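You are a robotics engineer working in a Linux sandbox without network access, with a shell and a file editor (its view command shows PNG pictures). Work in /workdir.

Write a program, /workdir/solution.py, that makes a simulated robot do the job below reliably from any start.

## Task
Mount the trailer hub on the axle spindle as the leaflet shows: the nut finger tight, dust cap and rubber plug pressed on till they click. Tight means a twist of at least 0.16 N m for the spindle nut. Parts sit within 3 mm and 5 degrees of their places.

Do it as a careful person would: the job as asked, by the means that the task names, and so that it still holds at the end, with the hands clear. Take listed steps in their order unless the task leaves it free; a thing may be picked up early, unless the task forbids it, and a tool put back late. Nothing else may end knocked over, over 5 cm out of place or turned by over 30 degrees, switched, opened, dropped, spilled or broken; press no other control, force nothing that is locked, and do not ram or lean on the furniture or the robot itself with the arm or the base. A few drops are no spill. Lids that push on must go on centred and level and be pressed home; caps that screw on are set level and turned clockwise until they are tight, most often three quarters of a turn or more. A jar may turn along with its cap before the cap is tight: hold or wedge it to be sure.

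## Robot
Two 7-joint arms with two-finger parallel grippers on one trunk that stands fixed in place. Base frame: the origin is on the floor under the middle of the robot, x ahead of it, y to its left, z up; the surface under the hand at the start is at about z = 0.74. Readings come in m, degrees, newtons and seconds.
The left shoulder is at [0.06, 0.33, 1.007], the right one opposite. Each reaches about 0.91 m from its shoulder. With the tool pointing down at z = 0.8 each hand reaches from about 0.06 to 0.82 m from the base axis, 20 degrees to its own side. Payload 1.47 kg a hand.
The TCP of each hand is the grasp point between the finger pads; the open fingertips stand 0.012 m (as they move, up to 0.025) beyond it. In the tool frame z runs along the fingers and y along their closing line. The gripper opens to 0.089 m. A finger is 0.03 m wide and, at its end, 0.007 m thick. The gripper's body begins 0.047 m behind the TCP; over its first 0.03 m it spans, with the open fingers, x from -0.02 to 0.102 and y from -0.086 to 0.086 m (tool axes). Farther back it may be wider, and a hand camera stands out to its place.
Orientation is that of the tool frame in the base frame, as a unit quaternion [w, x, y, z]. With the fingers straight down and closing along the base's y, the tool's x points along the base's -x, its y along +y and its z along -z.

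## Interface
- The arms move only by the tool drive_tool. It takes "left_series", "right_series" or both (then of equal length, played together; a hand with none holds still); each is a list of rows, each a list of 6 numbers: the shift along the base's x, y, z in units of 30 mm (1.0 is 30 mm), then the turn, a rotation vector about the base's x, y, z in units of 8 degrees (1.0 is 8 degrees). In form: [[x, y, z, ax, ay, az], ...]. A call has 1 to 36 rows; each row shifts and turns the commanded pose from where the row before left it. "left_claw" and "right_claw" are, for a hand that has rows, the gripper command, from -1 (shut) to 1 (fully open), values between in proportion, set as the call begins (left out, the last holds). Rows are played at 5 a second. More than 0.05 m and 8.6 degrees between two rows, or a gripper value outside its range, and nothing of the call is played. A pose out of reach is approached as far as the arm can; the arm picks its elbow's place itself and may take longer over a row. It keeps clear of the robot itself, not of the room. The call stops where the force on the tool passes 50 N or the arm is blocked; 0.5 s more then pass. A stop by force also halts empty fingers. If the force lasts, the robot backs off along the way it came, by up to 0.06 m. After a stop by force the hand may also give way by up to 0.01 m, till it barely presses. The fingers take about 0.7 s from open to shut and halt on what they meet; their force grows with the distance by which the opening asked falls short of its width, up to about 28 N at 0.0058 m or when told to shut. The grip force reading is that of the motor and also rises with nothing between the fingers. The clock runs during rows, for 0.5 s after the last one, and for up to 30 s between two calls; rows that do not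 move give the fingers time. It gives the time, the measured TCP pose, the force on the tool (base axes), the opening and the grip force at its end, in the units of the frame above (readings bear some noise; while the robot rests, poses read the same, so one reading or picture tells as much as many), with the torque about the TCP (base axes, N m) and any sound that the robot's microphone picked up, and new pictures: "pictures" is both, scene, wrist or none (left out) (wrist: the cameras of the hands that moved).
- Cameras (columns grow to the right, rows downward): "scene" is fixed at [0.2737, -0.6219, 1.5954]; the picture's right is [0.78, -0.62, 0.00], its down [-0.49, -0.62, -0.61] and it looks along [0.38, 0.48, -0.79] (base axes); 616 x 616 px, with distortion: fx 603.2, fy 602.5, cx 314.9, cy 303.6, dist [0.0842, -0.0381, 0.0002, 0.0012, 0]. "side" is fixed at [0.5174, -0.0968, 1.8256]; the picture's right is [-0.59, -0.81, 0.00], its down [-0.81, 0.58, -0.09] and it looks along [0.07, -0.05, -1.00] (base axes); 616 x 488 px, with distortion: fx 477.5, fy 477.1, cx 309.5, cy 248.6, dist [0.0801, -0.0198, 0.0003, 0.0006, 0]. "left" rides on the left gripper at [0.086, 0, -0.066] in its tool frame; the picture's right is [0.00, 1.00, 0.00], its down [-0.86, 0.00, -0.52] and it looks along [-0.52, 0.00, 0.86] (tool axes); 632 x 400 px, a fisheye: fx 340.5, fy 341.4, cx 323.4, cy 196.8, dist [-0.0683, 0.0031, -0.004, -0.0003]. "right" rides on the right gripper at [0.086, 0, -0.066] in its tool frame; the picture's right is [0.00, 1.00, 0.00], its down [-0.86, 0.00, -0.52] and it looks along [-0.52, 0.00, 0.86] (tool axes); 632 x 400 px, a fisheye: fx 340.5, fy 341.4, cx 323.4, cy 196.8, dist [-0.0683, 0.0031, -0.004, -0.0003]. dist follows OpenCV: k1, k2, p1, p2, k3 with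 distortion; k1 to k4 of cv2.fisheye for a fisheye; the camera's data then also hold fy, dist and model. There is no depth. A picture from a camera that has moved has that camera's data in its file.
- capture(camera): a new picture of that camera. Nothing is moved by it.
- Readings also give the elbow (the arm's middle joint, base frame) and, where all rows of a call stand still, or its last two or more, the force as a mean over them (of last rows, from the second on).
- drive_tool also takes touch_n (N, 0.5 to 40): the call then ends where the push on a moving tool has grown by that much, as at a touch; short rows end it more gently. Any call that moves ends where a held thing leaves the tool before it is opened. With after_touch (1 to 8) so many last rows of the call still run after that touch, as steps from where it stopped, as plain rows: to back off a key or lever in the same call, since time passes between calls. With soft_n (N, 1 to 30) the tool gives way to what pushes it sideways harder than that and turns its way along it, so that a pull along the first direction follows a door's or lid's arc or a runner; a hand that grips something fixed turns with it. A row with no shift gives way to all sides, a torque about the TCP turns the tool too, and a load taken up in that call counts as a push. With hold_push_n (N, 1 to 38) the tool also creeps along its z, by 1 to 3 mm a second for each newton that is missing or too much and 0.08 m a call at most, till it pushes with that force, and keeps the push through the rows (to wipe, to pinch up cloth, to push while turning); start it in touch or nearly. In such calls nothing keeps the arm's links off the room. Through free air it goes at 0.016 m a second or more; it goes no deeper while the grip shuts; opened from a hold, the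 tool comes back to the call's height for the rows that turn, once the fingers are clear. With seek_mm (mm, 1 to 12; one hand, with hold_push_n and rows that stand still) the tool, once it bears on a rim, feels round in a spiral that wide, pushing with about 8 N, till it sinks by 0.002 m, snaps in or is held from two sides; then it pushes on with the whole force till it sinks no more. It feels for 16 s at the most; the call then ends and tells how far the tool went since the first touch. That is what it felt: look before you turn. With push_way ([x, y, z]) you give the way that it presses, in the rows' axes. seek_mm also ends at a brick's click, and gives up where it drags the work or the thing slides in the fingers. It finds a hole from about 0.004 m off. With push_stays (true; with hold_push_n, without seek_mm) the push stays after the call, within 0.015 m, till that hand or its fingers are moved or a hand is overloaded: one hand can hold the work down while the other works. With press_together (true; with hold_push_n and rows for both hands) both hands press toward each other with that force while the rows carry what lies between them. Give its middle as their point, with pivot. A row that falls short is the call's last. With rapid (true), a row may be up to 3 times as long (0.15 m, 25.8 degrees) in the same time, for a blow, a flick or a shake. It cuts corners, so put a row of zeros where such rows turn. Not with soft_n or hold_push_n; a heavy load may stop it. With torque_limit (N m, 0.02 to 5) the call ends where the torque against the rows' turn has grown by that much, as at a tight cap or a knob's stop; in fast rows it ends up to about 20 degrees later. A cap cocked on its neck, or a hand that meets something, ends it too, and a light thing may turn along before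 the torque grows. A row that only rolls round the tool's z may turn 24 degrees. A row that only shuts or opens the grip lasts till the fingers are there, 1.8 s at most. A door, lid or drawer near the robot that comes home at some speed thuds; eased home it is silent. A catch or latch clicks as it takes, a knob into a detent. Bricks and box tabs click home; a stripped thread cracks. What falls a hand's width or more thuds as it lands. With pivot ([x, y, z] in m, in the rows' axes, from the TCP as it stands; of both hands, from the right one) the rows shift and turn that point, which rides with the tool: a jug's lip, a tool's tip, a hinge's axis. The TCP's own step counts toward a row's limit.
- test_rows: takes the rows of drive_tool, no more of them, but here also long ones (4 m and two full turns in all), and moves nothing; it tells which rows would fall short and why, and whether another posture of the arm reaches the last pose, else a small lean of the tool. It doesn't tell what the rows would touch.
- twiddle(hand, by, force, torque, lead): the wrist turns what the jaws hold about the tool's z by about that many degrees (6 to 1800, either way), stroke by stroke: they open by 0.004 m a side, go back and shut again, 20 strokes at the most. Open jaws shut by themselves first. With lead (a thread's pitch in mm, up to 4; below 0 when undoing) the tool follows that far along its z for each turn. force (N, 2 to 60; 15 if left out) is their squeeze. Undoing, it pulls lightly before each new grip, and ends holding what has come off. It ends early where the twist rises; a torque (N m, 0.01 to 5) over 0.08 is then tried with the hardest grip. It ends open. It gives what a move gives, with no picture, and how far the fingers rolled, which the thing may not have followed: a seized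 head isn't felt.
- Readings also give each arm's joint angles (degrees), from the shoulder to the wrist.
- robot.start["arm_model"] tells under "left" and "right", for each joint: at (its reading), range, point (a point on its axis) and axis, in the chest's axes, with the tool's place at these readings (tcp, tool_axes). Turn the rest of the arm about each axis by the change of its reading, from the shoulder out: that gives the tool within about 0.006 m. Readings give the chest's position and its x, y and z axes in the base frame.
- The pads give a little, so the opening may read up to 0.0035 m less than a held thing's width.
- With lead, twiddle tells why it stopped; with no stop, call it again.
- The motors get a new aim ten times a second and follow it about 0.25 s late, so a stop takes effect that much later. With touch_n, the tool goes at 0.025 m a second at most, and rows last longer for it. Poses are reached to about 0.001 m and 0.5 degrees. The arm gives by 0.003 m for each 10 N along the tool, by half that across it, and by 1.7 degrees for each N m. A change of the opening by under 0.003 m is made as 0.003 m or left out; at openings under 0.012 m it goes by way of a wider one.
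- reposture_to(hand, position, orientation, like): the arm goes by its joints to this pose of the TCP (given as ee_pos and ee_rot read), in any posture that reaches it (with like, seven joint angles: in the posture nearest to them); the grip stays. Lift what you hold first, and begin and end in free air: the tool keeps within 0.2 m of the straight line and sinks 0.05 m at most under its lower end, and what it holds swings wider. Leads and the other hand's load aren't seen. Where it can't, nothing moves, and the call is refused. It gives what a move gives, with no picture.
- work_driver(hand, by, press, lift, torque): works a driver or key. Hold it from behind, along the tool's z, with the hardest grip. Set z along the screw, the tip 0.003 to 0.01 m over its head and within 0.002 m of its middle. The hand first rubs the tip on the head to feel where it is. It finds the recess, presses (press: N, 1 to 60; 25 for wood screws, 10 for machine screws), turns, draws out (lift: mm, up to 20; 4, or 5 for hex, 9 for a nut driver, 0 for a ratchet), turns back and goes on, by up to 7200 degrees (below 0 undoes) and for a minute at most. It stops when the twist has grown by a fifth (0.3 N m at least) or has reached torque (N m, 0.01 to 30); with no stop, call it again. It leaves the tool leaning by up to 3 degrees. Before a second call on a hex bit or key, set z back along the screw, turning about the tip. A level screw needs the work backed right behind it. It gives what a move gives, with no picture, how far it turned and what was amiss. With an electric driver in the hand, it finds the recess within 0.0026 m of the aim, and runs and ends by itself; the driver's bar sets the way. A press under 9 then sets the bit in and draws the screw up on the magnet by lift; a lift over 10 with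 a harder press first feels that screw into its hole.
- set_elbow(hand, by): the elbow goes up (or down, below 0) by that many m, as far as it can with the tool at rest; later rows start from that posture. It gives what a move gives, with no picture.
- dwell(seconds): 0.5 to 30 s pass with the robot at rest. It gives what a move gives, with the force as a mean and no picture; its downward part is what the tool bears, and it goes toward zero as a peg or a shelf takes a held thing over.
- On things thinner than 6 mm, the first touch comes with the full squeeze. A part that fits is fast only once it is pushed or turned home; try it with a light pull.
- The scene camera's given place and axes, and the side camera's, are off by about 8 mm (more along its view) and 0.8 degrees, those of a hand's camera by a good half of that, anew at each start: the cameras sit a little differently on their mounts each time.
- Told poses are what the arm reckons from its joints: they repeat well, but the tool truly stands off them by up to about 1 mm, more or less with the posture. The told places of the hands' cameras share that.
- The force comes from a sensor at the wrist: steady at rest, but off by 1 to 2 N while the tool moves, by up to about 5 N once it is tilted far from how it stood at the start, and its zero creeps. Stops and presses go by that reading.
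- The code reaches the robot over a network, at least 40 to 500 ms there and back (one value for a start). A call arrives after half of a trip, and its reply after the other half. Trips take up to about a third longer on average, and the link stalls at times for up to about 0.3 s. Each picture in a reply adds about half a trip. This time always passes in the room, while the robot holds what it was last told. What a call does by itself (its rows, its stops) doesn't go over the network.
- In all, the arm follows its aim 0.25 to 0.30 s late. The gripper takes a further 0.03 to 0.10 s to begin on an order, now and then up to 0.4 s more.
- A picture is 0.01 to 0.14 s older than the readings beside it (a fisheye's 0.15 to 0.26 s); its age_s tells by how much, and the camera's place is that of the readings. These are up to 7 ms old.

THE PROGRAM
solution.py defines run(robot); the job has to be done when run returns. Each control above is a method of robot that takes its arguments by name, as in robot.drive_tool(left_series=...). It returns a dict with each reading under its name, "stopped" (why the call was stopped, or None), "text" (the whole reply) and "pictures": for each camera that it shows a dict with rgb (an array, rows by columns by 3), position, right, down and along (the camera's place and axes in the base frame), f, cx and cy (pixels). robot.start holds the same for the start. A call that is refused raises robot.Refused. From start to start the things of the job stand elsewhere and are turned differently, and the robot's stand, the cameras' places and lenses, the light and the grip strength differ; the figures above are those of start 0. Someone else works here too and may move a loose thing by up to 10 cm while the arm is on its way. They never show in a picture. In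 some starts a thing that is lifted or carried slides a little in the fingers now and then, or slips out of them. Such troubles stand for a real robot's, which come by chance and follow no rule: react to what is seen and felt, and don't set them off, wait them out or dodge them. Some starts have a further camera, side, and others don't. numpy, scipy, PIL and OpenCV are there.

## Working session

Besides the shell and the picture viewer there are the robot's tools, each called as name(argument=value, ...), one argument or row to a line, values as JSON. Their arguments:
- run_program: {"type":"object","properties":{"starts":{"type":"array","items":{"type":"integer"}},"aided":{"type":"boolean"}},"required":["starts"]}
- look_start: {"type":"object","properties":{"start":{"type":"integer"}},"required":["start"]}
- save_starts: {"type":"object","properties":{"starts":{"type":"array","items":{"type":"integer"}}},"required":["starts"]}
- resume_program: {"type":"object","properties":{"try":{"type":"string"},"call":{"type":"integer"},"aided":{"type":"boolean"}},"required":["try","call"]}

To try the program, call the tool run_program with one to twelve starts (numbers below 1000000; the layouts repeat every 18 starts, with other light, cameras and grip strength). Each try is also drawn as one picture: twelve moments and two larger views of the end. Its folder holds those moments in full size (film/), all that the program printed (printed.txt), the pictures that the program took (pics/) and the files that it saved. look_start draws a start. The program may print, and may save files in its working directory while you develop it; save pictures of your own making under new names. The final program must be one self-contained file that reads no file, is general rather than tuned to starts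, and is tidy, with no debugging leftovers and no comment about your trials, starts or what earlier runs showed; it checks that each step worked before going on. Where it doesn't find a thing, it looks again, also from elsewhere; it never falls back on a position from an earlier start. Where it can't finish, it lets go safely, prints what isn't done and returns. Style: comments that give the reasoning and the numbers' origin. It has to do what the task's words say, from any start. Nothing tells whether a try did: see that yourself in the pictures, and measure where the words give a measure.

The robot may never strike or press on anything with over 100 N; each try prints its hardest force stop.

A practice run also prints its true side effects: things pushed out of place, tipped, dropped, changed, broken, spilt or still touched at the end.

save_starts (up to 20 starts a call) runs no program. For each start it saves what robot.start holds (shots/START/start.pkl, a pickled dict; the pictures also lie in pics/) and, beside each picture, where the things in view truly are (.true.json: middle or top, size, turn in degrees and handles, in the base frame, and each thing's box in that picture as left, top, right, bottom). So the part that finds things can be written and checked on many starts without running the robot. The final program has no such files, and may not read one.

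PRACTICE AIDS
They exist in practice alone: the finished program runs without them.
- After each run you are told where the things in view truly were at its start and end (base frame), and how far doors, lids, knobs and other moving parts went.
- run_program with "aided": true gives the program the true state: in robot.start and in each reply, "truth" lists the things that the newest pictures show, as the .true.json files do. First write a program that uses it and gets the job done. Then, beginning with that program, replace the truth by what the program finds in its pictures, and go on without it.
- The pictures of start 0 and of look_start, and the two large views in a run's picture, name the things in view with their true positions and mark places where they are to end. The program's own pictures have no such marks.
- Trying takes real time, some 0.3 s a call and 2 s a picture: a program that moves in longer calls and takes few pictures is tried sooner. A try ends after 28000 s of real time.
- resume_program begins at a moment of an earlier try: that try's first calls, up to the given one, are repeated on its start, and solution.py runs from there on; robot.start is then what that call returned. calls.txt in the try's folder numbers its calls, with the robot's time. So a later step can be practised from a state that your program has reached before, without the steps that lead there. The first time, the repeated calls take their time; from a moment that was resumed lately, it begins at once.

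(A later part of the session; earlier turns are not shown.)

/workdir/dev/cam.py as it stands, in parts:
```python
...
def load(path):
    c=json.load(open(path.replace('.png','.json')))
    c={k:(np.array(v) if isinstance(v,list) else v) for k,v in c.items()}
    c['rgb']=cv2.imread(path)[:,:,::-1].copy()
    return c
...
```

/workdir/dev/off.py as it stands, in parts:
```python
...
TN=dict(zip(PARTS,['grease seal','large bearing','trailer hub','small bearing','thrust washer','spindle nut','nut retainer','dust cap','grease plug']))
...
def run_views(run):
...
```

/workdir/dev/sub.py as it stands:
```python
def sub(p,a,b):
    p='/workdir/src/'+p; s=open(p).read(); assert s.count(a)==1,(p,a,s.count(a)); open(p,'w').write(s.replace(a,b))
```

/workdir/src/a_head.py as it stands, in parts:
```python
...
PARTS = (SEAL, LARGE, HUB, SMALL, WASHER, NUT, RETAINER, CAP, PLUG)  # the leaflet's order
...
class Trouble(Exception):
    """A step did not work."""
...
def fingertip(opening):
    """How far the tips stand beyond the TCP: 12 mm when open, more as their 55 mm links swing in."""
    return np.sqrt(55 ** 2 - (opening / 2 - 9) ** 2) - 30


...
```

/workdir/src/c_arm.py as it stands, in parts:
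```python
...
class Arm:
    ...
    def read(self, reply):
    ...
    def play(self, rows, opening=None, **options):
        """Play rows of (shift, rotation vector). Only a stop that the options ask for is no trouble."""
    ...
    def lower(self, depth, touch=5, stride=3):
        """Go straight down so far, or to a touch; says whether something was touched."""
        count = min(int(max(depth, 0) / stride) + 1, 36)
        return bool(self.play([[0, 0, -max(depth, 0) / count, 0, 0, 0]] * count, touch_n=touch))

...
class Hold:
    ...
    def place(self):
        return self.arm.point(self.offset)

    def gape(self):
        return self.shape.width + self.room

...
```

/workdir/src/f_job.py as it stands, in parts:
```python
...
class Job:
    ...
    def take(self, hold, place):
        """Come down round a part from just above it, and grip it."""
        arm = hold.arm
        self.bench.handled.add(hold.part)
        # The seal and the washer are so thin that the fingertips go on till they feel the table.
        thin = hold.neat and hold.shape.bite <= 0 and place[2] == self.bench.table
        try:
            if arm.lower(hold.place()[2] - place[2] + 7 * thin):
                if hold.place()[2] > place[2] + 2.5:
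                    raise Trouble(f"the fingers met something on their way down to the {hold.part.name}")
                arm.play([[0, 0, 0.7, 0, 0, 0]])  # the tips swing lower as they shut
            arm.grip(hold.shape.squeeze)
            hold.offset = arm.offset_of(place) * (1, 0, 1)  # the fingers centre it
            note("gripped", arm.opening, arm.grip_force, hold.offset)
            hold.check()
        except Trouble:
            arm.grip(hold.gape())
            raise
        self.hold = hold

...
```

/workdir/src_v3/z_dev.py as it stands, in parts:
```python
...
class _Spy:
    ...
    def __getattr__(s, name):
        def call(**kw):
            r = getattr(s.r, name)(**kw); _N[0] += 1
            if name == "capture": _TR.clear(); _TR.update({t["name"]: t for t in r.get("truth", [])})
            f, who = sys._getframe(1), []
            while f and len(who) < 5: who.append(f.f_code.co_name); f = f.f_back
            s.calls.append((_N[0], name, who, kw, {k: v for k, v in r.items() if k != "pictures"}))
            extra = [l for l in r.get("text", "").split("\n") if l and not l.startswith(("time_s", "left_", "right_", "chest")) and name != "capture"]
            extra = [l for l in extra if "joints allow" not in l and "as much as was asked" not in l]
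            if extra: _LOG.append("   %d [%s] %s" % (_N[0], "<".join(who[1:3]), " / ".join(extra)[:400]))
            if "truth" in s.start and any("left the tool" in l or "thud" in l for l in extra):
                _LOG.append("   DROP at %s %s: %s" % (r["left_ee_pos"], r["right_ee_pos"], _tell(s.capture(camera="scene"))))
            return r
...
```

```bash
cd /workdir; cat runs/021_start135/log.txt | cut -c1-300 | grep -v -E "settled|lowered|gripped|orange"
```

```text
1 ease right [73.7, -43.6, -41.3, 124.8, -27.0, 90.8, -139.1]
3 eased [-20.6, -35.2, -1.0, 136.3, -0.2, 79.0, 0.0]
36 seen hub True [581.5  333.5  739.34] 0.63
36 seen large bearing True [381.5  283.5  739.34] 0.86
36 seen dust cap True [314.5  -73.5  739.34] 0.84
36 seen washer True [ 413.5  -296.5   760.34] 0.80
36 seen small bearing True [475.5   53.5  739.34] 0.78
36 seen rubber plug True [330.5   18.5  739.34] 0.75
36 seen nut True [616.5    8.5  739.34] 0.71
36 seen nut retainer True [ 448.5  -199.5   739.34] 0.69
36 seen grease seal True [ 307.5  -330.5   739.34] 0.55
51 spindle left [509.25 -79.75 739.34] [510.41 -79.9  740.14] [-0.3   0.05  0.03] [0.04 0.06 0.04] 0.70
51 mount left [np.float64(2.316), np.float64(-2.891), np.float64(2.919), np.float64(0.162), np.float64(0.245), np.float64(0.03)]
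68 spindle right [509.25 -79.75 739.34] [509.33 -79.54 738.54] [-0.1   0.06  0.03] [0.13 0.12 0.07] 0.73
68 mount right [np.float64(-0.764), np.float64(-0.551), np.float64(-10.369), np.float64(-0.355), np.float64(0.416), np.float64(-0.048)]
68 choose grease seal right [ 307.5  -330.5   762.66 -180.      0.  ] True [ 0.    0.   23.32] 0
73 traced [ 307.   -330.    739.34] [ 307.43 -330.24  739.88] 0.78 err [-0.6 -0.8  0.1] t0
   80 [play<grip] stops so far: 1, the hardest at 50 N / stopped in row 1 (right hand): the force on the tool passed its limit at 50 N (the readings are from after the stop); the commanded pose is now the measured one
   81 [play<grip] stops so far: 1, the hardest at 50 N
81 TROUBLE the right arm was stopped in row 1 (right hand): the force on the tool passed its limit at 50 N (the readings are from after the stop); the commanded pose is now the measured one
   82 [play<move] stops so far: 1, the hardest at 50 N
   83 [play<move] stops so far: 1, the hardest at 50 N
   85 [play<move] stops so far: 1, the hardest at 50 N
   87 [play<move] stops so far: 1, the hardest at 50 N
   89 [play<move] stops so far: 1, the hardest at 50 N
   91 [play<move] stops so far: 1, the hardest at 50 N
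   93 [play<move] stops so far: 1, the hardest at 50 N
   95 [play<move] stops so far: 1, the hardest at 50 N
   97 [play<move] stops so far: 1, the hardest at 50 N
98 stray [799. 157.] 1.0
98 stray [853. 177.] 1.0
98 stray [903. 203.] 1.0
   99 [play<move] stops so far: 1, the hardest at 50 N
   100 [play<move] stops so far: 1, the hardest at 50 N
   102 [play<move] stops so far: 1, the hardest at 50 N
   104 [play<move] stops so far: 1, the hardest at 50 N
105 pose grease seal [799.   157.   739.34] []
   106 [play<move] stops so far: 1, the hardest at 50 N
   108 [play<move] stops so far: 1, the hardest at 50 N
   110 [play<move] stops so far: 1, the hardest at 50 N
111 pose grease seal [853.   177.   739.34] []
   112 [play<move] stops so far: 1, the hardest at 50 N
   114 [play<move] stops so far: 1, the hardest at 50 N
   116 [play<move] stops so far: 1, the hardest at 50 N
117 pose grease seal [903.   203.   739.34] []
   118 [play<move] stops so far: 1, the hardest at 50 N
   120 [play<move] stops so far: 1, the hardest at 50 N
   122 [play<move] stops so far: 1, the hardest at 50 N
   124 [play<move] stops so far: 1, the hardest at 50 N
   126 [play<move] stops so far: 1, the hardest at 50 N
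   128 [play<move] stops so far: 1, the hardest at 50 N
   130 [play<move] stops so far: 1, the hardest at 50 N
   132 [play<move] stops so far: 1, the hardest at 50 N
133 stray [ 307. -327.] 0.5193687
133 stray [ 323. -779.] 0.3400287
133 stray [ 379. -779.] 0.31707317
   134 [play<move] stops so far: 1, the hardest at 50 N
   135 [play<move] stops so far: 1, the hardest at 50 N
   137 [play<move] stops so far: 1, the hardest at 50 N
   139 [play<move] stops so far: 1, the hardest at 50 N
140 pose grease seal [ 307.   -327.    739.34] [(True, 0.67, array([ 307.06, -328.09,  741.82]), 0, np.float64(0.81))]
140 examined grease seal True [ 307.06 -328.09  739.34] 0.00 err [ 1.2 -0.5 -1.8] t0
140 choose grease seal right [ 307.06 -328.09  762.66 -180.      0.  ] True [ 0.    0.   23.32] 0
140 ease right [55.7, -66.3, -45.1, 157.5, -40.7, 82.5, -71.0]
   141 [play<move] stops so far: 1, the hardest at 50 N
   142 [swing<use] stops so far: 1, the hardest at 50 N
142 eased [-20.8, -35.2, -0.7, 136.3, -0.2, 78.9, -0.2]
   143 [play<move] stops so far: 1, the hardest at 50 N
   145 [play<move] stops so far: 1, the hardest at 50 N
146 traced [ 307.56 -327.59  739.34] [ 307.26 -327.83  740.19] 0.91 err [-0.7 -1.2 -0.2] t0
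   147 [play<settle] stops so far: 1, the hardest at 50 N
   148 [play<settle] stops so far: 1, the hardest at 50 N
   149 [play<settle] stops so far: 1, the hardest at 50 N
   150 [play<settle] stops so far: 1, the hardest at 50 N
   151 [play<lower] stops so far: 1, the hardest at 50 N
   152 [play<take] stops so far: 1, the hardest at 50 N
   153 [play<grip] stops so far: 1, the hardest at 50 N / stopped in row 2 (right hand): the held thing left the tool; the commanded pose is now the measured one
   DROP at [0.3404, 0.4403, 1.0403] [0.3088, -0.3281, 0.763]: grease seal [ 308 -328  744] t0; large bearing [380 283 748] t0; trailer hub [581 334 778] t0; small bearing [475  54 747] t0; thrust washer [ 414 -298  762] t0; nut retainer [ 449 -200  745] t0; spindle nut [616   9 747] t0; dust cap [31
   155 [play<grip] stops so far: 1, the hardest at 50 N
155 TROUBLE a part slipped out of the right hand
   156 [play<move] stops so far: 1, the hardest at 50 N
   157 [play<move] stops so far: 1, the hardest at 50 N
   159 [play<move] stops so far: 1, the hardest at 50 N
   161 [play<move] stops so far: 1, the hardest at 50 N
   163 [play<move] stops so far: 1, the hardest at 50 N
   165 [play<move] stops so far: 1, the hardest at 50 N
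   167 [play<move] stops so far: 1, the hardest at 50 N
   169 [play<move] stops so far: 1, the hardest at 50 N
   171 [play<move] stops so far: 1, the hardest at 50 N
172 stray [791. 155.] 1.0
172 stray [817. 205.] 0.77044475
172 stray [745. 123.] 0.6212339
   173 [play<move] stops so far: 1, the hardest at 50 N
   174 [play<move] stops so far: 1, the hardest at 50 N
   176 [play<move] stops so far: 1, the hardest at 50 N
   178 [play<move] stops so far: 1, the hardest at 50 N
179 pose grease seal [791.   155.   739.34] []
   180 [play<move] stops so far: 1, the hardest at 50 N
   182 [play<move] stops so far: 1, the hardest at 50 N
   184 [play<move] stops so far: 1, the hardest at 50 N
185 pose grease seal [817.   205.   739.34] []
   186 [play<move] stops so far: 1, the hardest at 50 N
   188 [play<move] stops so far: 1, the hardest at 50 N
   190 [play<move] stops so far: 1, the hardest at 50 N
191 pose grease seal [745.   123.   739.34] []
   192 [play<move] stops so far: 1, the hardest at 50 N
   194 [play<move] stops so far: 1, the hardest at 50 N
   196 [play<move] stops so far: 1, the hardest at 50 N
   198 [play<move] stops so far: 1, the hardest at 50 N
   200 [play<move] stops so far: 1, the hardest at 50 N
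   202 [play<move] stops so far: 1, the hardest at 50 N
   204 [play<move] stops so far: 1, the hardest at 50 N
   206 [play<move] stops so far: 1, the hardest at 50 N
207 stray [ 309. -327.] 0.4892396
207 stray [ 295. -779.] 0.2912482
207 stray [ 745. -779.] 0.2912482
   208 [play<move] stops so far: 1, the hardest at 50 N
   209 [play<move] stops so far: 1, the hardest at 50 N
   211 [play<move] stops so far: 1, the hardest at 50 N
   213 [play<move] stops so far: 1, the hardest at 50 N
214 pose grease seal [ 309.   -327.    739.34] [(True, 0.66, array([ 307.68, -327.15,  741.86]), 0, np.float64(0.84))]
214 examined grease seal True [ 307.68 -327.15  739.34] 0.00 err [ 1.3 -0.9 -1.9] t0
214 choose grease seal right [ 307.68 -327.15  762.66 -180.      0.  ] True [ 0.    0.   23.32] 0
214 ease right [51.1, -61.5, -42.5, 157.5, -37.2, 78.8, -75.0]
   215 [play<move] stops so far: 1, the hardest at 50 N
   216 [swing<use] stops so far: 1, the hardest at 50 N
216 eased [-20.8, -35.6, -0.5, 136.5, -0.2, 78.8, 0.3]
   217 [play<move] stops so far: 1, the hardest at 50 N
   219 [play<move] stops so far: 1, the hardest at 50 N
220 traced [ 307.18 -326.65  739.34] [ 307.77 -327.2   740.12] 0.85 err [-1.2 -0.8 -0.1] t0
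   221 [play<settle] stops so far: 1, the hardest at 50 N
   222 [play<settle] stops so far: 1, the hardest at 50 N
   223 [play<settle] stops so far: 1, the hardest at 50 N
   224 [play<settle] stops so far: 1, the hardest at 50 N
   225 [play<lower] stops so far: 1, the hardest at 50 N
   226 [play<take] stops so far: 1, the hardest at 50 N
   227 [play<grip] stops so far: 2, the hardest at 50 N / stopped in row 1 (right hand): the force on the tool passed its limit at 50 N (the readings are from after the stop); the commanded pose is now the measured one
   228 [play<grip] stops so far: 2, the hardest at 50 N
228 TROUBLE the right arm was stopped in row 1 (right hand): the force on the tool passed its limit at 50 N (the readings are from after the stop); the commanded pose is now the measured one
   229 [play<move] stops so far: 2, the hardest at 50 N
   230 [play<move] stops so far: 2, the hardest at 50 N
   232 [play<move] stops so far: 2, the hardest at 50 N
   234 [play<move] stops so far: 2, the hardest at 50 N
   236 [play<move] stops so far: 2, the hardest at 50 N
   238 [play<move] stops so far: 2, the hardest at 50 N
   240 [play<move] stops so far: 2, the hardest at 50 N
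   242 [play<move] stops so far: 2, the hardest at 50 N
   244 [play<move] stops so far: 2, the hardest at 50 N
245 stray [797. 157.] 1.0
245 stray [851. 175.] 1.0
245 stray [905. 195.] 1.0
   246 [play<move] stops so far: 2, the hardest at 50 N
   247 [play<move] stops so far: 2, the hardest at 50 N
   249 [play<move] stops so far: 2, the hardest at 50 N
   251 [play<move] stops so far: 2, the hardest at 50 N
252 pose grease seal [797.   157.   739.34] []
   253 [play<move] stops so far: 2, the hardest at 50 N
   255 [play<move] stops so far: 2, the hardest at 50 N
   257 [play<move] stops so far: 2, the hardest at 50 N
258 pose grease seal [851.   175.   739.34] []
   259 [play<move] stops so far: 2, the hardest at 50 N
   261 [play<move] stops so far: 2, the hardest at 50 N
   263 [play<move] stops so far: 2, the hardest at 50 N
264 pose grease seal [905.   195.   739.34] []
   265 [play<move] stops so far: 2, the hardest at 50 N
   267 [play<move] stops so far: 2, the hardest at 50 N
   269 [play<move] stops so far: 2, the hardest at 50 N
   271 [play<move] stops so far: 2, the hardest at 50 N
   273 [play<move] stops so far: 2, the hardest at 50 N
   275 [play<move] stops so far: 2, the hardest at 50 N
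   277 [play<move] stops so far: 2, the hardest at 50 N
   279 [play<move] stops so far: 2, the hardest at 50 N
280 stray [ 309. -327.] 0.5107604
280 stray [ 801. -779.] 0.35724533
280 stray [ 323. -779.] 0.3543759
   281 [play<move] stops so far: 2, the hardest at 50 N
   282 [play<move] stops so far: 2, the hardest at 50 N
   284 [play<move] stops so far: 2, the hardest at 50 N
   286 [play<move] stops so far: 2, the hardest at 50 N
287 pose grease seal [ 309.   -327.    739.34] [(True, 0.68, array([ 307.66, -326.38,  741.01]), 0, np.float64(0.88))]
287 examined grease seal True [ 307.66 -326.38  739.34] 0.00 err [ 0.7 -0.1 -1. ] t0
287 choose grease seal right [ 307.66 -326.38  762.66 -180.      0.  ] True [ 0.    0.   23.32] 0
   288 [play<move] stops so far: 2, the hardest at 50 N
   290 [play<move] stops so far: 2, the hardest at 50 N
291 traced [ 307.16 -325.88  739.34] [ 307.53 -327.13  740.11] 0.68 err [-0.5  0.1 -0.1] t0
   292 [play<settle] stops so far: 2, the hardest at 50 N
   293 [play<settle] stops so far: 2, the hardest at 50 N
   294 [play<settle] stops so far: 2, the hardest at 50 N
   295 [play<settle] stops so far: 2, the hardest at 50 N
   296 [play<lower] stops so far: 2, the hardest at 50 N
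   297 [play<grip] stops so far: 2, the hardest at 50 N
   299 [play<move] stops so far: 2, the hardest at 50 N
   300 [play<move] stops so far: 2, the hardest at 50 N
   301 [play<move] stops so far: 2, the hardest at 50 N
   302 [play<move] stops so far: 2, the hardest at 50 N
   303 [play<move] stops so far: 2, the hardest at 50 N
   305 [play<settle] stops so far: 2, the hardest at 50 N
   306 [play<settle] stops so far: 2, the hardest at 50 N
   307 [play<settle] stops so far: 2, the hardest at 50 N / stopped in row 1 (right hand): the held thing left the tool; the commanded pose is now the measured one
   DROP at [0.3403, 0.4392, 1.0399] [0.5116, -0.079, 0.919]: grease seal [510 -80 789] t0; large bearing [380 283 748] t0; trailer hub [581 334 778] t0; small bearing [475  54 747] t0; thrust washer [ 414 -298  762] t0; nut retainer [ 449 -200  745] t0; spindle nut [616   9 747] t0; dust cap [314 -7
308 TROUBLE a part slipped out of the right hand
   309 [play<grip] stops so far: 2, the hardest at 50 N
   310 [play<move] stops so far: 2, the hardest at 50 N
   311 [play<move] stops so far: 2, the hardest at 50 N
   313 [play<move] stops so far: 2, the hardest at 50 N
   315 [play<move] stops so far: 2, the hardest at 50 N
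   317 [play<move] stops so far: 2, the hardest at 50 N
   319 [play<move] stops so far: 2, the hardest at 50 N
   321 [play<move] stops so far: 2, the hardest at 50 N
   323 [play<move] stops so far: 2, the hardest at 50 N
   325 [play<move] stops so far: 2, the hardest at 50 N
326 stray [793. 155.] 1.0
326 stray [819. 205.] 0.7044476
326 stray [747. 123.] 0.6097561
   327 [play<move] stops so far: 2, the hardest at 50 N
   328 [play<move] stops so far: 2, the hardest at 50 N
   330 [play<move] stops so far: 2, the hardest at 50 N
   332 [play<move] stops so far: 2, the hardest at 50 N
333 pose grease seal [793.   155.   739.34] []
333 ease left [-154.4, -60.5, 142.2, 36.8, 32.3, 89.0, -119.4]
   334 [play<move] stops so far: 2, the hardest at 50 N
   335 [swing<use] stops so far: 2, the hardest at 50 N
335 eased [-20.8, -35.4, -0.2, 136.4, -0.4, 78.9, 0.8]
   336 [play<move] stops so far: 2, the hardest at 50 N
   338 [play<move] stops so far: 2, the hardest at 50 N
   340 [play<move] stops so far: 2, the hardest at 50 N
341 pose grease seal [819.   205.   739.34] []
   342 [play<move] stops so far: 2, the hardest at 50 N
   344 [play<move] stops so far: 2, the hardest at 50 N
   346 [play<move] stops so far: 2, the hardest at 50 N
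347 pose grease seal [747.   123.   739.34] []
   348 [play<move] stops so far: 2, the hardest at 50 N
   350 [play<move] stops so far: 2, the hardest at 50 N
   352 [play<move] stops so far: 2, the hardest at 50 N
   354 [play<move] stops so far: 2, the hardest at 50 N
   356 [play<move] stops so far: 2, the hardest at 50 N
   358 [play<move] stops so far: 2, the hardest at 50 N
   360 [play<move] stops so far: 2, the hardest at 50 N
   362 [play<move] stops so far: 2, the hardest at 50 N
363 stray [ 305. -779.] 0.2912482
363 stray [ 737. -779.] 0.27977043
363 stray [ 949. -341.] 0.2682927
   364 [play<move] stops so far: 2, the hardest at 50 N
< truncated lines 244-372 >
...ed [616.    10.   739.34] [615.43   9.69 738.94] 0.99 err [-0.4 -0.8  0.6] t0
   501 [play<move] stops so far: 2, the hardest at 50 N
   502 [play<settle] stops so far: 2, the hardest at 50 N
   503 [play<settle] stops so far: 2, the hardest at 50 N
   504 [play<settle] stops so far: 2, the hardest at 50 N
   505 [play<settle] stops so far: 2, the hardest at 50 N
   506 [play<lower] stops so far: 2, the hardest at 50 N
   507 [play<grip] stops so far: 2, the hardest at 50 N
   508 [play<move] stops so far: 2, the hardest at 50 N / stopped in row 5 (right hand): the held thing left the tool; the commanded pose is now the measured one
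   DROP at [0.3403, 0.4405, 1.0397] [0.616, 0.01, 0.8249]: grease seal [510 -80 789] t0; large bearing [510 -80 802] t0; trailer hub [511 -80 824] t0; small bearing [510 -80 855] t0; thrust washer [510 -80 864] t0; nut retainer [ 449 -200  745] t0; spindle nut [616   5 747] t0; dust cap [314 -74 760
509 TROUBLE a part slipped out of the right hand
   510 [play<grip] stops so far: 2, the hardest at 50 N
   511 [play<move] stops so far: 2, the hardest at 50 N
   512 [play<move] stops so far: 2, the hardest at 50 N
   514 [play<move] stops so far: 2, the hardest at 50 N
   516 [play<move] stops so far: 2, the hardest at 50 N
   518 [play<move] stops so far: 2, the hardest at 50 N
   520 [play<move] stops so far: 2, the hardest at 50 N
   522 [play<move] stops so far: 2, the hardest at 50 N
   524 [play<move] stops so far: 2, the hardest at 50 N
   526 [play<move] stops so far: 2, the hardest at 50 N
527 stray [791. 143.] 1.0
527 stray [821. 153.] 1.0
527 stray [851. 163.] 1.0
   528 [play<move] stops so far: 2, the hardest at 50 N
528 ease left [-139.9, 52.5, 139.4, 134.0, -30.9, 90.4, 33.1]
   529 [swing<use] stops so far: 2, the hardest at 50 N
529 eased [-20.4, -35.1, -1.1, 136.3, -0.4, 79.0, -0.2]
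   530 [play<move] stops so far: 2, the hardest at 50 N
   532 [play<move] stops so far: 2, the hardest at 50 N
   534 [play<move] stops so far: 2, the hardest at 50 N
535 pose nut [791.   143.   739.34] []
   536 [play<move] stops so far: 2, the hardest at 50 N
   538 [play<move] stops so far: 2, the hardest at 50 N
   540 [play<move] stops so far: 2, the hardest at 50 N
541 pose nut [821.   153.   739.34] []
   542 [play<move] stops so far: 2, the hardest at 50 N
   544 [play<move] stops so far: 2, the hardest at 50 N
   546 [play<move] stops so far: 2, the hardest at 50 N
547 pose nut [851.   163.   739.34] []
   548 [play<move] stops so far: 2, the hardest at 50 N
   550 [play<move] stops so far: 2, the hardest at 50 N
   552 [play<move] stops so far: 2, the hardest at 50 N
   554 [play<move] stops so far: 2, the hardest at 50 N
   556 [play<move] stops so far: 2, the hardest at 50 N
   558 [play<move] stops so far: 2, the hardest at 50 N
   560 [play<move] stops so far: 2, the hardest at 50 N
   562 [play<move] stops so far: 2, the hardest at 50 N
563 stray [617.   3.] 0.6556017
563 stray [ 307. -779.] 0.6182573
563 stray [ 339. -779.] 0.6099585
   564 [play<move] stops so far: 2, the hardest at 50 N
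   566 [play<move] stops so far: 2, the hardest at 50 N
   568 [play<move] stops so far: 2, the hardest at 50 N
569 pose nut [617.     3.   739.34] [(True, 0.75, array([616.8 ,   4.63, 740.83]), 1, np.float64(0.96))]
569 examined nut True [616.8    4.63 739.34] 0.00 err [-0.4 -0.8 -1.3] t0
569 choose nut right [ 616.8     4.63  768.33 -169.8     0.  ] True [ 0.    0.   28.99] 0
   570 [play<move] stops so far: 2, the hardest at 50 N
   571 [play<move] stops so far: 2, the hardest at 50 N
   573 [play<move] stops so far: 2, the hardest at 50 N
574 traced [615.3    5.13 739.34] [614.98   5.14 738.75] 0.99 err [-1.  -0.3  0.8] t0
   575 [play<move] stops so far: 2, the hardest at 50 N
   576 [play<settle] stops so far: 2, the hardest at 50 N
   577 [play<settle] stops so far: 2, the hardest at 50 N
   578 [play<settle] stops so far: 2, the hardest at 50 N
   579 [play<settle] stops so far: 2, the hardest at 50 N
   580 [play<lower] stops so far: 2, the hardest at 50 N
   581 [play<grip] stops so far: 2, the hardest at 50 N
   582 [play<move] stops so far: 2, the hardest at 50 N
   583 [play<move] stops so far: 2, the hardest at 50 N
   584 [play<move] stops so far: 2, the hardest at 50 N
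   585 [play<move] stops so far: 2, the hardest at 50 N
586 held nut 27.20 27.60 [ 1.34 -0.56 -0.01] 0.95 err [ 1.  -0.7  0.1] t1
   587 [play<settle] stops so far: 2, the hardest at 50 N
   588 [play<settle] stops so far: 2, the hardest at 50 N
   589 [play<settle] stops so far: 2, the hardest at 50 N
   590 [play<settle] stops so far: 2, the hardest at 50 N
   591 [play<lower] stops so far: 2, the hardest at 50 N
   592 [play<grip] stops so far: 2, the hardest at 50 N
   593 [tighten<put_on] stops so far: 2, the hardest at 50 N / fingers rolled: 720.0 / strokes: 6
593 twiddle [  0.53  -0.45 140.65] None
   594 [play<lower] stops so far: 2, the hardest at 50 N
   595 [tighten<put_on] stops so far: 2, the hardest at 50 N / fingers rolled: 720.0 / strokes: 6
595 twiddle [ -0.11  -0.99 134.25] None
   596 [play<lower] stops so far: 2, the hardest at 50 N
   597 [tighten<put_on] stops so far: 2, the hardest at 50 N / fingers rolled: 720.0 / strokes: 6
597 twiddle [  0.25  -0.85 129.25] None
   598 [play<lower] stops so far: 2, the hardest at 50 N
   599 [tighten<put_on] stops so far: 2, the hardest at 50 N / fingers rolled: 186.0 / strokes: 4 / stopped: the twist at the wrist rose to the torque asked for
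599 twiddle [  0.33  -1.9  128.35] the twist at the wrist rose to the torque asked for
   600 [play<move] stops so far: 2, the hardest at 50 N
   601 [play<move] stops so far: 2, the hardest at 50 N
   603 [play<move] stops so far: 2, the hardest at 50 N
604 inspect nut [ 0.25 -0.32  0.83] 0.16 0.55 0.26945338 err [-0.3  0.3 -0.4] t0
604 choose nut retainer left [ 448.5  -199.5   764.96   90.      0.  ] True [ 0.    0.   25.61] 0
   605 [play<move] stops so far: 2, the hardest at 50 N
   606 [play<move] stops so far: 2, the hardest at 50 N
   608 [play<move] stops so far: 2, the hardest at 50 N
609 traced [ 451.   -199.    739.34] [ 450.37 -200.03  741.18] 0.87 err [ 0.  -1.4 -1.7] t0
   610 [play<settle] stops so far: 2, the hardest at 50 N
   611 [play<settle] stops so far: 2, the hardest at 50 N
   612 [play<settle] stops so far: 2, the hardest at 50 N
   613 [play<settle] stops so far: 2, the hardest at 50 N
   614 [play<lower] stops so far: 2, the hardest at 50 N
   615 [play<grip] stops so far: 2, the hardest at 50 N
   616 [play<move] stops so far: 2, the hardest at 50 N
   617 [play<move] stops so far: 2, the hardest at 50 N
   618 [play<move] stops so far: 2, the hardest at 50 N
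   619 [play<move] stops so far: 2, the hardest at 50 N
620 held nut retainer 36.80 19.80 [-1.62 -0.08  0.01] 0.76 err [-0.9 -0.4  1. ] t0
   621 [play<settle] stops so far: 2, the hardest at 50 N
   622 [play<settle] stops so far: 2, the hardest at 50 N
   623 [play<settle] stops so far: 2, the hardest at 50 N
   624 [play<settle] stops so far: 2, the hardest at 50 N
   625 [play<lower] stops so far: 2, the hardest at 50 N
626 held nut retainer 36.80 16.30 [ 0.02  0.01 -1.85] 0.57 err [-1.6 -0.  -0.1] t11
   627 [play<lower] stops so far: 2, the hardest at 50 N
628 held nut retainer 36.80 16.70 [-0.86 -0.14  0.  ] 0.50 err [-2.2 -0.7  0. ] t14
   629 [play<put_on] the left tool went since the first touch: [0.0004, -0.0006, -0.006] / stops so far: 2, the hardest at 50 N / stopped in row 10 (left hand): it sank and bears again, or is held from two sides; the commanded pose is now the measured one
   630 [play<put_on] stops so far: 2, the hardest at 50 N
   631 [play<lower] stops so far: 2, the hardest at 50 N
   632 [play<grip] stops so far: 2, the hardest at 50 N
   633 [play<move] stops so far: 2, the hardest at 50 N
   634 [play<move] stops so far: 2, the hardest at 50 N
   636 [play<move] stops so far: 2, the hardest at 50 N
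637 inspect nut retainer [ 0.32 -0.3  -1.08] 0.72 0.71 0.40050435 err [-0.3 -0.7 -0.1] t0
637 choose dust cap left [314.5  -73.5  779.48 120.     0.  ] True [ 0.    0.   40.14] 0
   638 [play<move] stops so far: 2, the hardest at 50 N
   640 [play<move] stops so far: 2, the hardest at 50 N
641 traced [315.   -73.   739.34] [314.8  -73.29 738.93] 0.88 err [-0.2 -1.   0.6] t0
   642 [play<settle] stops so far: 2, the hardest at 50 N
   643 [play<settle] stops so far: 2, the hardest at 50 N
   644 [play<settle] stops so far: 2, the hardest at 50 N
   645 [play<settle] stops so far: 2, the hardest at 50 N
   646 [play<lower] stops so far: 2, the hardest at 50 N
   647 [play<grip] stops so far: 2, the hardest at 50 N
   648 [play<move] stops so far: 2, the hardest at 50 N
   649 [play<move] stops so far: 2, the hardest at 50 N
   650 [play<move] stops so far: 2, the hardest at 50 N
   651 [play<move] stops so far: 2, the hardest at 50 N
652 held dust cap 56.30 16.60 [-0.37 -0.09  0.  ] 0.68 err [-0.3 -0.5  0.9] t0
   653 [play<settle] stops so far: 2, the hardest at 50 N
   654 [play<settle] stops so far: 2, the hardest at 50 N
   655 [play<settle] stops so far: 2, the hardest at 50 N
   656 [play<settle] stops so far: 2, the hardest at 50 N
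   657 [play<lower] stops so far: 2, the hardest at 50 N
   658 [play<grip] stops so far: 2, the hardest at 50 N
   659 [play<move] stops so far: 2, the hardest at 50 N
   660 [play<move] stops so far: 2, the hardest at 50 N
   662 [play<move] stops so far: 2, the hardest at 50 N
663 inspect dust cap [-0.17 -0.2  -0.48] 0.22 0.78 0.7492775 err [-0.9 -0.3  0.8] t0
   664 [play<move] stops so far: 2, the hardest at 50 N
   665 [play<settle] stops so far: 2, the hardest at 50 N
   666 [play<settle] stops so far: 2, the hardest at 50 N
   667 [play<settle] stops so far: 2, the hardest at 50 N
   668 [play<settle] stops so far: 2, the hardest at 50 N
   669 [play<lower] stops so far: 2, the hardest at 50 N
   670 [play<press] stops so far: 2, the hardest at 50 N
   671 [play<press] stops so far: 2, the hardest at 50 N
   672 [play<press] stops so far: 2, the hardest at 50 N
   673 [play<press] stops so far: 2, the hardest at 50 N
   674 [play<press] stops so far: 2, the hardest at 50 N
   675 [play<press] heard: snap / stops so far: 2, the hardest at 50 N
675 press [  1.29   0.   181.46] [-1.9  2.9 23. ]
   676 [play<press] stops so far: 2, the hardest at 50 N
   677 [play<press] stops so far: 2, the hardest at 50 N
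   678 [play<move] stops so far: 2, the hardest at 50 N
   679 [play<move] stops so far: 2, the hardest at 50 N
   681 [play<move] stops so far: 2, the hardest at 50 N
682 inspect dust cap [-1.6  -0.84 -0.95] 1.41 0.74 0.7553741 err [0.5 0.3 0.3] t0
682 choose rubber plug right [ 331.     20.    766.62 -130.      0.  ] True [ 0.    0.   27.27] 0
   683 [play<move] stops so far: 2, the hardest at 50 N
   684 [play<move] stops so far: 2, the hardest at 50 N
   685 [play<move] stops so far: 2, the hardest at 50 N
   687 [play<move] stops so far: 2, the hardest at 50 N
688 traced [329.5   21.5  739.34] [329.07  20.12 738.76] 0.91 err [-0.5 -0.8  0.7] t0
   689 [play<settle] stops so far: 2, the hardest at 50 N
   690 [play<settle] stops so far: 2, the hardest at 50 N
   691 [play<settle] stops so far: 2, the hardest at 50 N
   692 [play<settle] stops so far: 2, the hardest at 50 N
   693 [play<lower] stops so far: 2, the hardest at 50 N
   694 [play<grip] stops so far: 2, the hardest at 50 N
   695 [play<move] stops so far: 2, the hardest at 50 N
   696 [play<move] stops so far: 2, the hardest at 50 N
   697 [play<move] stops so far: 2, the hardest at 50 N
   698 [play<move] stops so far: 2, the hardest at 50 N
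699 held rubber plug 31.70 11.80 [ 0.42 -0.74  0.  ] 0.63 err [ 1.  -0.8  1.4] t1
   700 [play<settle] stops so far: 2, the hardest at 50 N
   701 [play<settle] stops so far: 2, the hardest at 50 N
   702 [play<settle] stops so far: 2, the hardest at 50 N
   703 [play<settle] stops so far: 2, the hardest at 50 N
   704 [play<lower] stops so far: 2, the hardest at 50 N
   705 [play<grip] stops so far: 2, the hardest at 50 N
   706 [play<move] stops so far: 2, the hardest at 50 N
   707 [play<move] stops so far: 2, the hardest at 50 N
   709 [play<move] stops so far: 2, the hardest at 50 N
710 inspect rubber plug [-0.89 -0.45  0.9 ] 5.40 0.97 0.7470483 err [-0.5  1.5  2.1] t6
   711 [play<move] stops so far: 2, the hardest at 50 N
   712 [play<settle] stops so far: 2, the hardest at 50 N
   713 [play<settle] stops so far: 2, the hardest at 50 N
   714 [play<settle] stops so far: 2, the hardest at 50 N
   715 [play<settle] stops so far: 2, the hardest at 50 N
   716 [play<lower] stops so far: 2, the hardest at 50 N
   717 [play<grip] stops so far: 2, the hardest at 50 N
   718 [play<move] stops so far: 2, the hardest at 50 N
719 held rubber plug 32.30 11.70 [ 0.1  -0.08 -0.  ] 0.47 err [0.3 0.2 1.7] t7
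   720 [play<settle] stops so far: 2, the hardest at 50 N
   721 [play<settle] stops so far: 2, the hardest at 50 N
   722 [play<settle] stops so far: 2, the hardest at 50 N
   723 [play<settle] stops so far: 2, the hardest at 50 N
   724 [play<lower] stops so far: 2, the hardest at 50 N
   725 [play<grip] stops so far: 2, the hardest at 50 N
   726 [play<move] stops so far: 2, the hardest at 50 N
   727 [play<move] stops so far: 2, the hardest at 50 N
   729 [play<move] stops so far: 2, the hardest at 50 N
730 inspect rubber plug [1.02 0.52 0.13] 0.50 1.00 0.8030168 err [-0.9  0.2  1.8] t0
   731 [play<move] stops so far: 2, the hardest at 50 N
   732 [play<settle] stops so far: 2, the hardest at 50 N
   733 [play<settle] stops so far: 2, the hardest at 50 N
   734 [play<settle] stops so far: 2, the hardest at 50 N
   735 [play<settle] stops so far: 2, the hardest at 50 N
   736 [play<lower] stops so far: 2, the hardest at 50 N
   737 [play<press] stops so far: 2, the hardest at 50 N
   738 [play<press] stops so far: 2, the hardest at 50 N
   739 [play<press] stops so far: 2, the hardest at 50 N
   740 [play<press] stops so far: 2, the hardest at 50 N
   741 [play<press] stops so far: 2, the hardest at 50 N
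   742 [play<press] stops so far: 2, the hardest at 50 N
   743 [play<press] heard: snap / stops so far: 2, the hardest at 50 N
743 press [  0.87   0.44 191.66] [-1.9 -0.5 27.3]
   744 [play<press] stops so far: 2, the hardest at 50 N
   745 [play<move] stops so far: 2, the hardest at 50 N
   746 [play<move] stops so far: 2, the hardest at 50 N
   748 [play<move] stops so far: 2, the hardest at 50 N
749 inspect rubber plug [ 1.22  0.46 -1.01] 0.50 0.97 0.7837042 err [-0.8  0.   2. ] t0
   750 [play<move] stops so far: 2, the hardest at 50 N
   751 [play<move] stops so far: 2, the hardest at 50 N
END grease seal [510 -80 789] t0; large bearing [510 -80 802] t0; trailer hub [511 -80 824] t0; thrust washer [510 -80 864] t0; nut retainer [510 -80 877] t0; spindle nut [510 -80 873] t0; dust cap [511 -80 877] t0; grease plug [511 -80 901] t0
```

View /workdir/runs/021_start143/film.png

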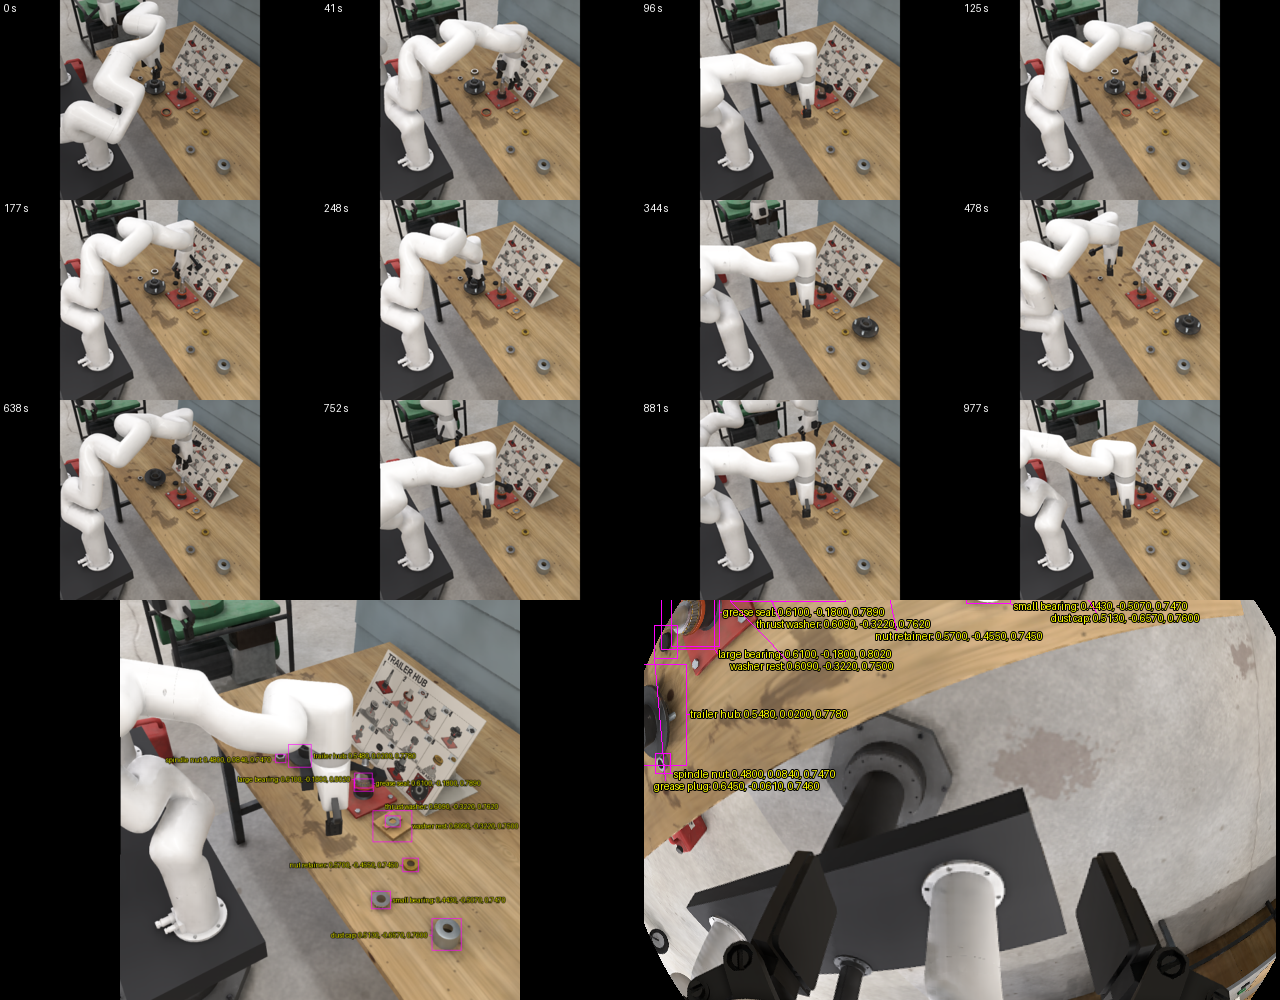

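```bash
cd /workdir; cat dev/off.py dev/track.py dev/sub.py; python3 - <<'E'
import pickle,numpy as np
for run,a,b in (("021_start143",60,63),("021_start135",77,81),("021_start135",295,297)):
    for n,name,who,kw,r in pickle.load(open(f"runs/{run}/calls.pkl","rb")):
        if a<=n<=b: print(n,name,who[1:3],np.round(np.array(r["right_ee_pos"])*1000,1),r["right_contact_force"],r["right_grip_width"],r["right_grasp_force"],r["stopped"] and r["stopped"][:60])
E
```

```text
import sys,glob,time,pickle; sys.path[:0]=['/workdir/dev']
import cam
src=''.join(open(f).read() for f in sorted(glob.glob('/workdir/src/[a-y]_*.py')))
exec(compile(src,'sol','exec'))
np.set_printoptions(precision=2,suppress=True,linewidth=200)
TN=dict(zip(PARTS,['grease seal','large bearing','trailer hub','small bearing','thrust washer','spindle nut','nut retainer','dust cap','grease plug']))
def mkview(f,mount=np.zeros(6),opening=88.9):
    c=cam.load(f); v=View(c,mount)
    A=np.array([[0,1,0],[-0.857,0,-0.515],[-0.515,0,0.857]]); R=v.told_axes.T@A; tcp=v.told_place-R@np.array([86,0,-66.])
    b=hand_blocks(opening)
    for k in range(6): v.hide(tcp+b[k]@R.T)
    return v
def survey(s,run='011'):
    try: return [mkview(f,m) for f,m in pickle.load(open(f'/tmp/sv_{run}_{s}.pkl','rb'))]
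    except FileNotFoundError: pass
    out=[];rec=[]
    for h in('right','left'):
        fs=sorted(glob.glob(f'/workdir/runs/{run}_start{s}/pics/*_{h}.png'))[1:9]
        vs=[mkview(f) for f in fs]; m,z=calibrate(vs,740.); print(s,h,m,round(z,2)); out+=vs; rec+=[(f,m) for f in fs]
    pickle.dump(rec,open(f'/tmp/sv_{run}_{s}.pkl','wb')); return out
def load_run(d):
    "calls, and {call number: picture file}"
    calls=pickle.load(open(d+'/calls.pkl','rb')); fs=sorted(f for f in glob.glob(d+'/pics/*.png') if '/000_' not in f)
    fs.sort(key=lambda f:int(f.split('/')[-1].split('_')[0]))
    caps=[c for c in calls if c[1]=='capture']; assert len(caps)==len(fs),(len(caps),len(fs))
    return calls,{c[0]:f for c,f in zip(caps,fs)}
def cal_run(d):
    calls,P=load_run(d); k=sorted(P); out={}; V=[]
    for h,ks in(('right',k[:8]),('left',k[8:16])):
        vs=[mkview(P[i]) for i in ks]; out[h],z=calibrate(vs,740.); V+=vs; print(h,out[h],z)
    return calls,P,out,V
def endviews(s,run='018'):
    d=f'/workdir/runs/{run}_start{s}'; M,T=pickle.load(open(d+'/end.pkl','rb'))
    fs=sorted([f for f in glob.glob(d+'/pics/*.png') if 'scene' not in f and 'side' not in f],key=lambda f:int(f.split('/')[-1].split('_')[0]))[-16:]
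    return [mkview(f,M[0 if 'right' in f else 1]) for f in fs]
def toimg(p): return np.clip(np.exp(p.tone)*(170,140,100),0,255).astype(np.uint8)
def crop(v,c,half=42,n=200):
    u=v.project(np.array(c,float)); k=half*v.focal[0]/np.linalg.norm(c-v.place)
    return cv2.resize(cv2.getRectSubPix(v.rgb,(int(2*k),int(2*k)),tuple(map(float,u))),(n,n),interpolation=cv2.INTER_CUBIC)
def nearviews(V,c,k):
    c=np.array(c,float); ok=[v for v in V if v.sample(v.valid,c.reshape(1,1,3))[0,0]>0.5]
    return sorted(ok,key=lambda v:np.linalg.norm(v.place-c))[:k]
import re
def run_views(run):
    "calls and a function: call number -> View, with the run's own mounts"
    calls,P=load_run('/workdir/runs/'+run); log=open(f'/workdir/runs/{run}/log.txt').read(); M={}
    for h,a in re.findall(r'mount (\w+) \[(.*?)\]\n',log): M[h]=np.array([float(x) for x in re.findall(r'-?\d+\.\d+',a.replace('float64',''))])
    if len(M)<2: M={**cal_run('/workdir/runs/'+run)[2],**M}
    W={}; w={'left':88.9,'right':88.9}
    for n,nm,who,kw,r in calls:
        for h in w:
            if h+'_grip_width' in r: w[h]=1000*r[h+'_grip_width']
        if nm=='capture' and kw['camera'] in M: W[n]=(kw['camera'],w[kw['camera']],who)
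    return calls,W,lambda n:mkview(P[n],M[W[n][0]],W[n][1])
import pickle,sys,numpy as np
from scipy.spatial.transform import Rotation
np.set_printoptions(precision=1,suppress=True,linewidth=200)
d,name,h,a,b=sys.argv[1:6]
for n,nm,who,kw,r in pickle.load(open(f'/workdir/runs/{d}/calls.pkl','rb')):
    if int(a)<=n<=int(b) and nm!='capture':
        t=[t for t in r.get('truth',[]) if name in t['name']]
        tcp=1000*np.array(r[h+'_ee_pos']); R=Rotation.from_quat(np.roll(r[h+'_ee_rot'],-1))
        s=''
        if t: c=1000*np.array(t[0]['centre']); s=f"true {c} tilt {t[0]['tilt']} inhand {R.inv().apply(c-tcp)}"
        print(n,who[1],tcp,r[h+'_contact_force'],'w%.1f'%(1000*r[h+'_grip_width']),s,(r['stopped'] or '')[:30])
def sub(p,a,b):
    p='/workdir/src/'+p; s=open(p).read(); assert s.count(a)==1,(p,a,s.count(a)); open(p,'w').write(s.replace(a,b))
60 drive_tool ['play', 'settle'] [ 473.6 -237.2  780.7] [0.3, -0.1, -0.1] 0.0737 0.2 None
61 drive_tool ['play', 'settle'] [ 473.1 -238.1  776.2] [0.0, 0.0, 0.0] 0.0737 0.1 None
62 drive_tool ['play', 'lower'] [ 473.5 -237.5  757.7] [-1.0, 0.2, 2.3] 0.0739 0.9 None
63 drive_tool ['play', 'grip'] [ 475.3 -238.3  763.2] [-2.7, -2.3, 15.1] 0.0476 5.9 None
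77 drive_tool ['play', 'settle'] [ 307.5 -330.5  776.6] [0.3, -0.1, 0.4] 0.0739 0.0 None
78 drive_tool ['play', 'lower'] [ 307.5 -329.9  757.5] [0.0, -0.9, 1.5] 0.0739 0.2 stopped in row 7 (right hand): the force on the tool changed
79 drive_tool ['play', 'take'] [ 307.4 -329.9  757.6] [0.1, -0.5, 0.8] 0.0739 0.9 None
80 drive_tool ['play', 'grip'] [ 308.6 -328.9  762.9] [-1.1, 0.8, 4.6] 0.0461 2.4 stopped in row 1 (right hand): the force on the tool passed 
81 drive_tool ['play', 'grip'] [ 308.5 -329.   763. ] [0.3, -0.1, 0.0] 0.0736 0.0 None
295 drive_tool ['play', 'settle'] [ 307.9 -327.4  776.7] [0.1, -0.2, 0.6] 0.0736 0.1 None
296 drive_tool ['play', 'lower'] [ 307.6 -327.3  757. ] [-1.2, -0.1, 4.3] 0.0739 1.4 None
297 drive_tool ['play', 'grip'] [ 309.7 -326.7  762.3] [-4.9, 0.2, 20.6] 0.0464 5.6 None
```

```bash
cd /workdir; python3 - <<'E'
import sys; sys.path.insert(0,'dev')
from sub import sub
sub('z_dev.py','"as much as was asked" not in l]','"as much as was asked" not in l and "stops so far" not in l]')
sub('f_job.py','''        thin = hold.neat and hold.shape.bite <= 0 and place[2] == self.bench.table
        try:
            if arm.lower(hold.place()[2] - place[2] + 7 * thin):
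                if hold.place()[2] > place[2] + 2.5:
                    raise Trouble(f"the fingers met something on their way down to the {hold.part.name}")
                arm.play([[0, 0, 0.7, 0, 0, 0]])  # the tips swing lower as they shut
            arm.grip''','''        # They swing lower as they shut, so they rise by as much first.
        thin = hold.neat and hold.shape.bite <= 0 and place[2] == self.bench.table
        swing = fingertip(hold.shape.squeeze) - fingertip(hold.gape())
        try:
            arm.lower(hold.place()[2] - place[2] + thin * (swing + 3))
            if thin:
                arm.play([[0, 0, swing, 0, 0, 0]])
            if hold.place()[2] > place[2] + 2.5:
                raise Trouble(f"the fingers met something on their way down to the {hold.part.name}")
            arm.grip''')
E
cat > /tmp/m.py <<'E'
def note(*a): pass
exec(open('/workdir/dev/off.py').read())
S=[]
for run in sorted(glob.glob('/workdir/runs/02[01]_*/calls.pkl')):
    run=run.split('/')[-2]
    try: calls,W,get=run_views(run)
    except Exception as e: print(run,e); continue
    log=open(f'/workdir/runs/{run}/log.txt').read().split('\n')
    C={c[0]:c for c in calls}; off=None
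    for l in log:
        m=re.match(r'(\d+) gripped .*\[(.*)\]',l)
        if m: off=np.array(m[2].split(),float); first=True
        m=re.match(r'(\d+) held ([a-z ]+) \d',l)
        if m and first:
            first=False
            n=int(m[1]); part=[p for p in PARTS if p.name==m[2]][0]; h=W[n][0]
            k=max(i for i in C if i<n and C[i][1]!='capture'); r=C[k][4]
            tcp=1000*np.array(r[h+'_ee_pos']); R=Rotation.from_quat(np.roll(r[h+'_ee_rot'],-1))
            t=[t for t in C[n][4]['truth'] if t['name']==TN[part]]
            if not t: continue
            v=get(n); S.append((run,n,part.name,v.rgb,dict(position=v.told_place/1000,right=v.told_axes[0],down=v.told_axes[1],along=v.told_axes[2],f=v.focal[0],fy=v.focal[1],cx=v.middle[0],cy=v.middle[1],dist=v.dist),v.place,v.axes,v.valid.astype(np.uint8),tcp,R,off,1000*np.array(t[0]['centre'])-(0,0,part.height/2),t[0]['tilt']))
pickle.dump(S,open('/tmp/held.pkl','wb')); print(len(S))
E
python3 /tmp/m.py | tail -5
```

```text
Traceback (most recent call last):
  File "/tmp/m.py", line 14, in <module>
    if m and first:
             ^^^^^
NameError: name 'first' is not defined. Did you mean: 'list'?
```

```bash
cd /workdir; grep -n "swing" src/f_job.py | head; sed -i 's/C={c\[0\]:c for c in calls}; off=None/C={c[0]:c for c in calls}; off=None; first=False/' /tmp/m.py; grep -h -m2 -E "gripped|held" runs/020_start127/log.txt
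```

```text
48:            arm.swing(arm.pose[:3], arm.axes, PARKED_JOINTS)
181:        # They swing lower as they shut, so they rise by as much first.
183:        swing = fingertip(hold.shape.squeeze) - fingertip(hold.gape())
185:            arm.lower(hold.place()[2] - place[2] + thin * (swing + 3))
187:                arm.play([[0, 0, swing, 0, 0, 0]])
235:            arm.swing(meeting - axes.apply(offset), axes, (0, 0, -60, 110, 0, 60, 0))
248:            arm.swing(pose[:3], tool_axes(*pose[3:]), PARKED_JOINTS)
109 held large bearing 51.50 27.10 [-1.09 -0.1  -0.  ] 0.89 err [-0.1 -0.1 -0.5] t0
114 held large bearing 51.50 27.40 [ 0.28 -0.06 -0.  ] 0.82 err [ 0.7 -0.6 -0.2] t0
```

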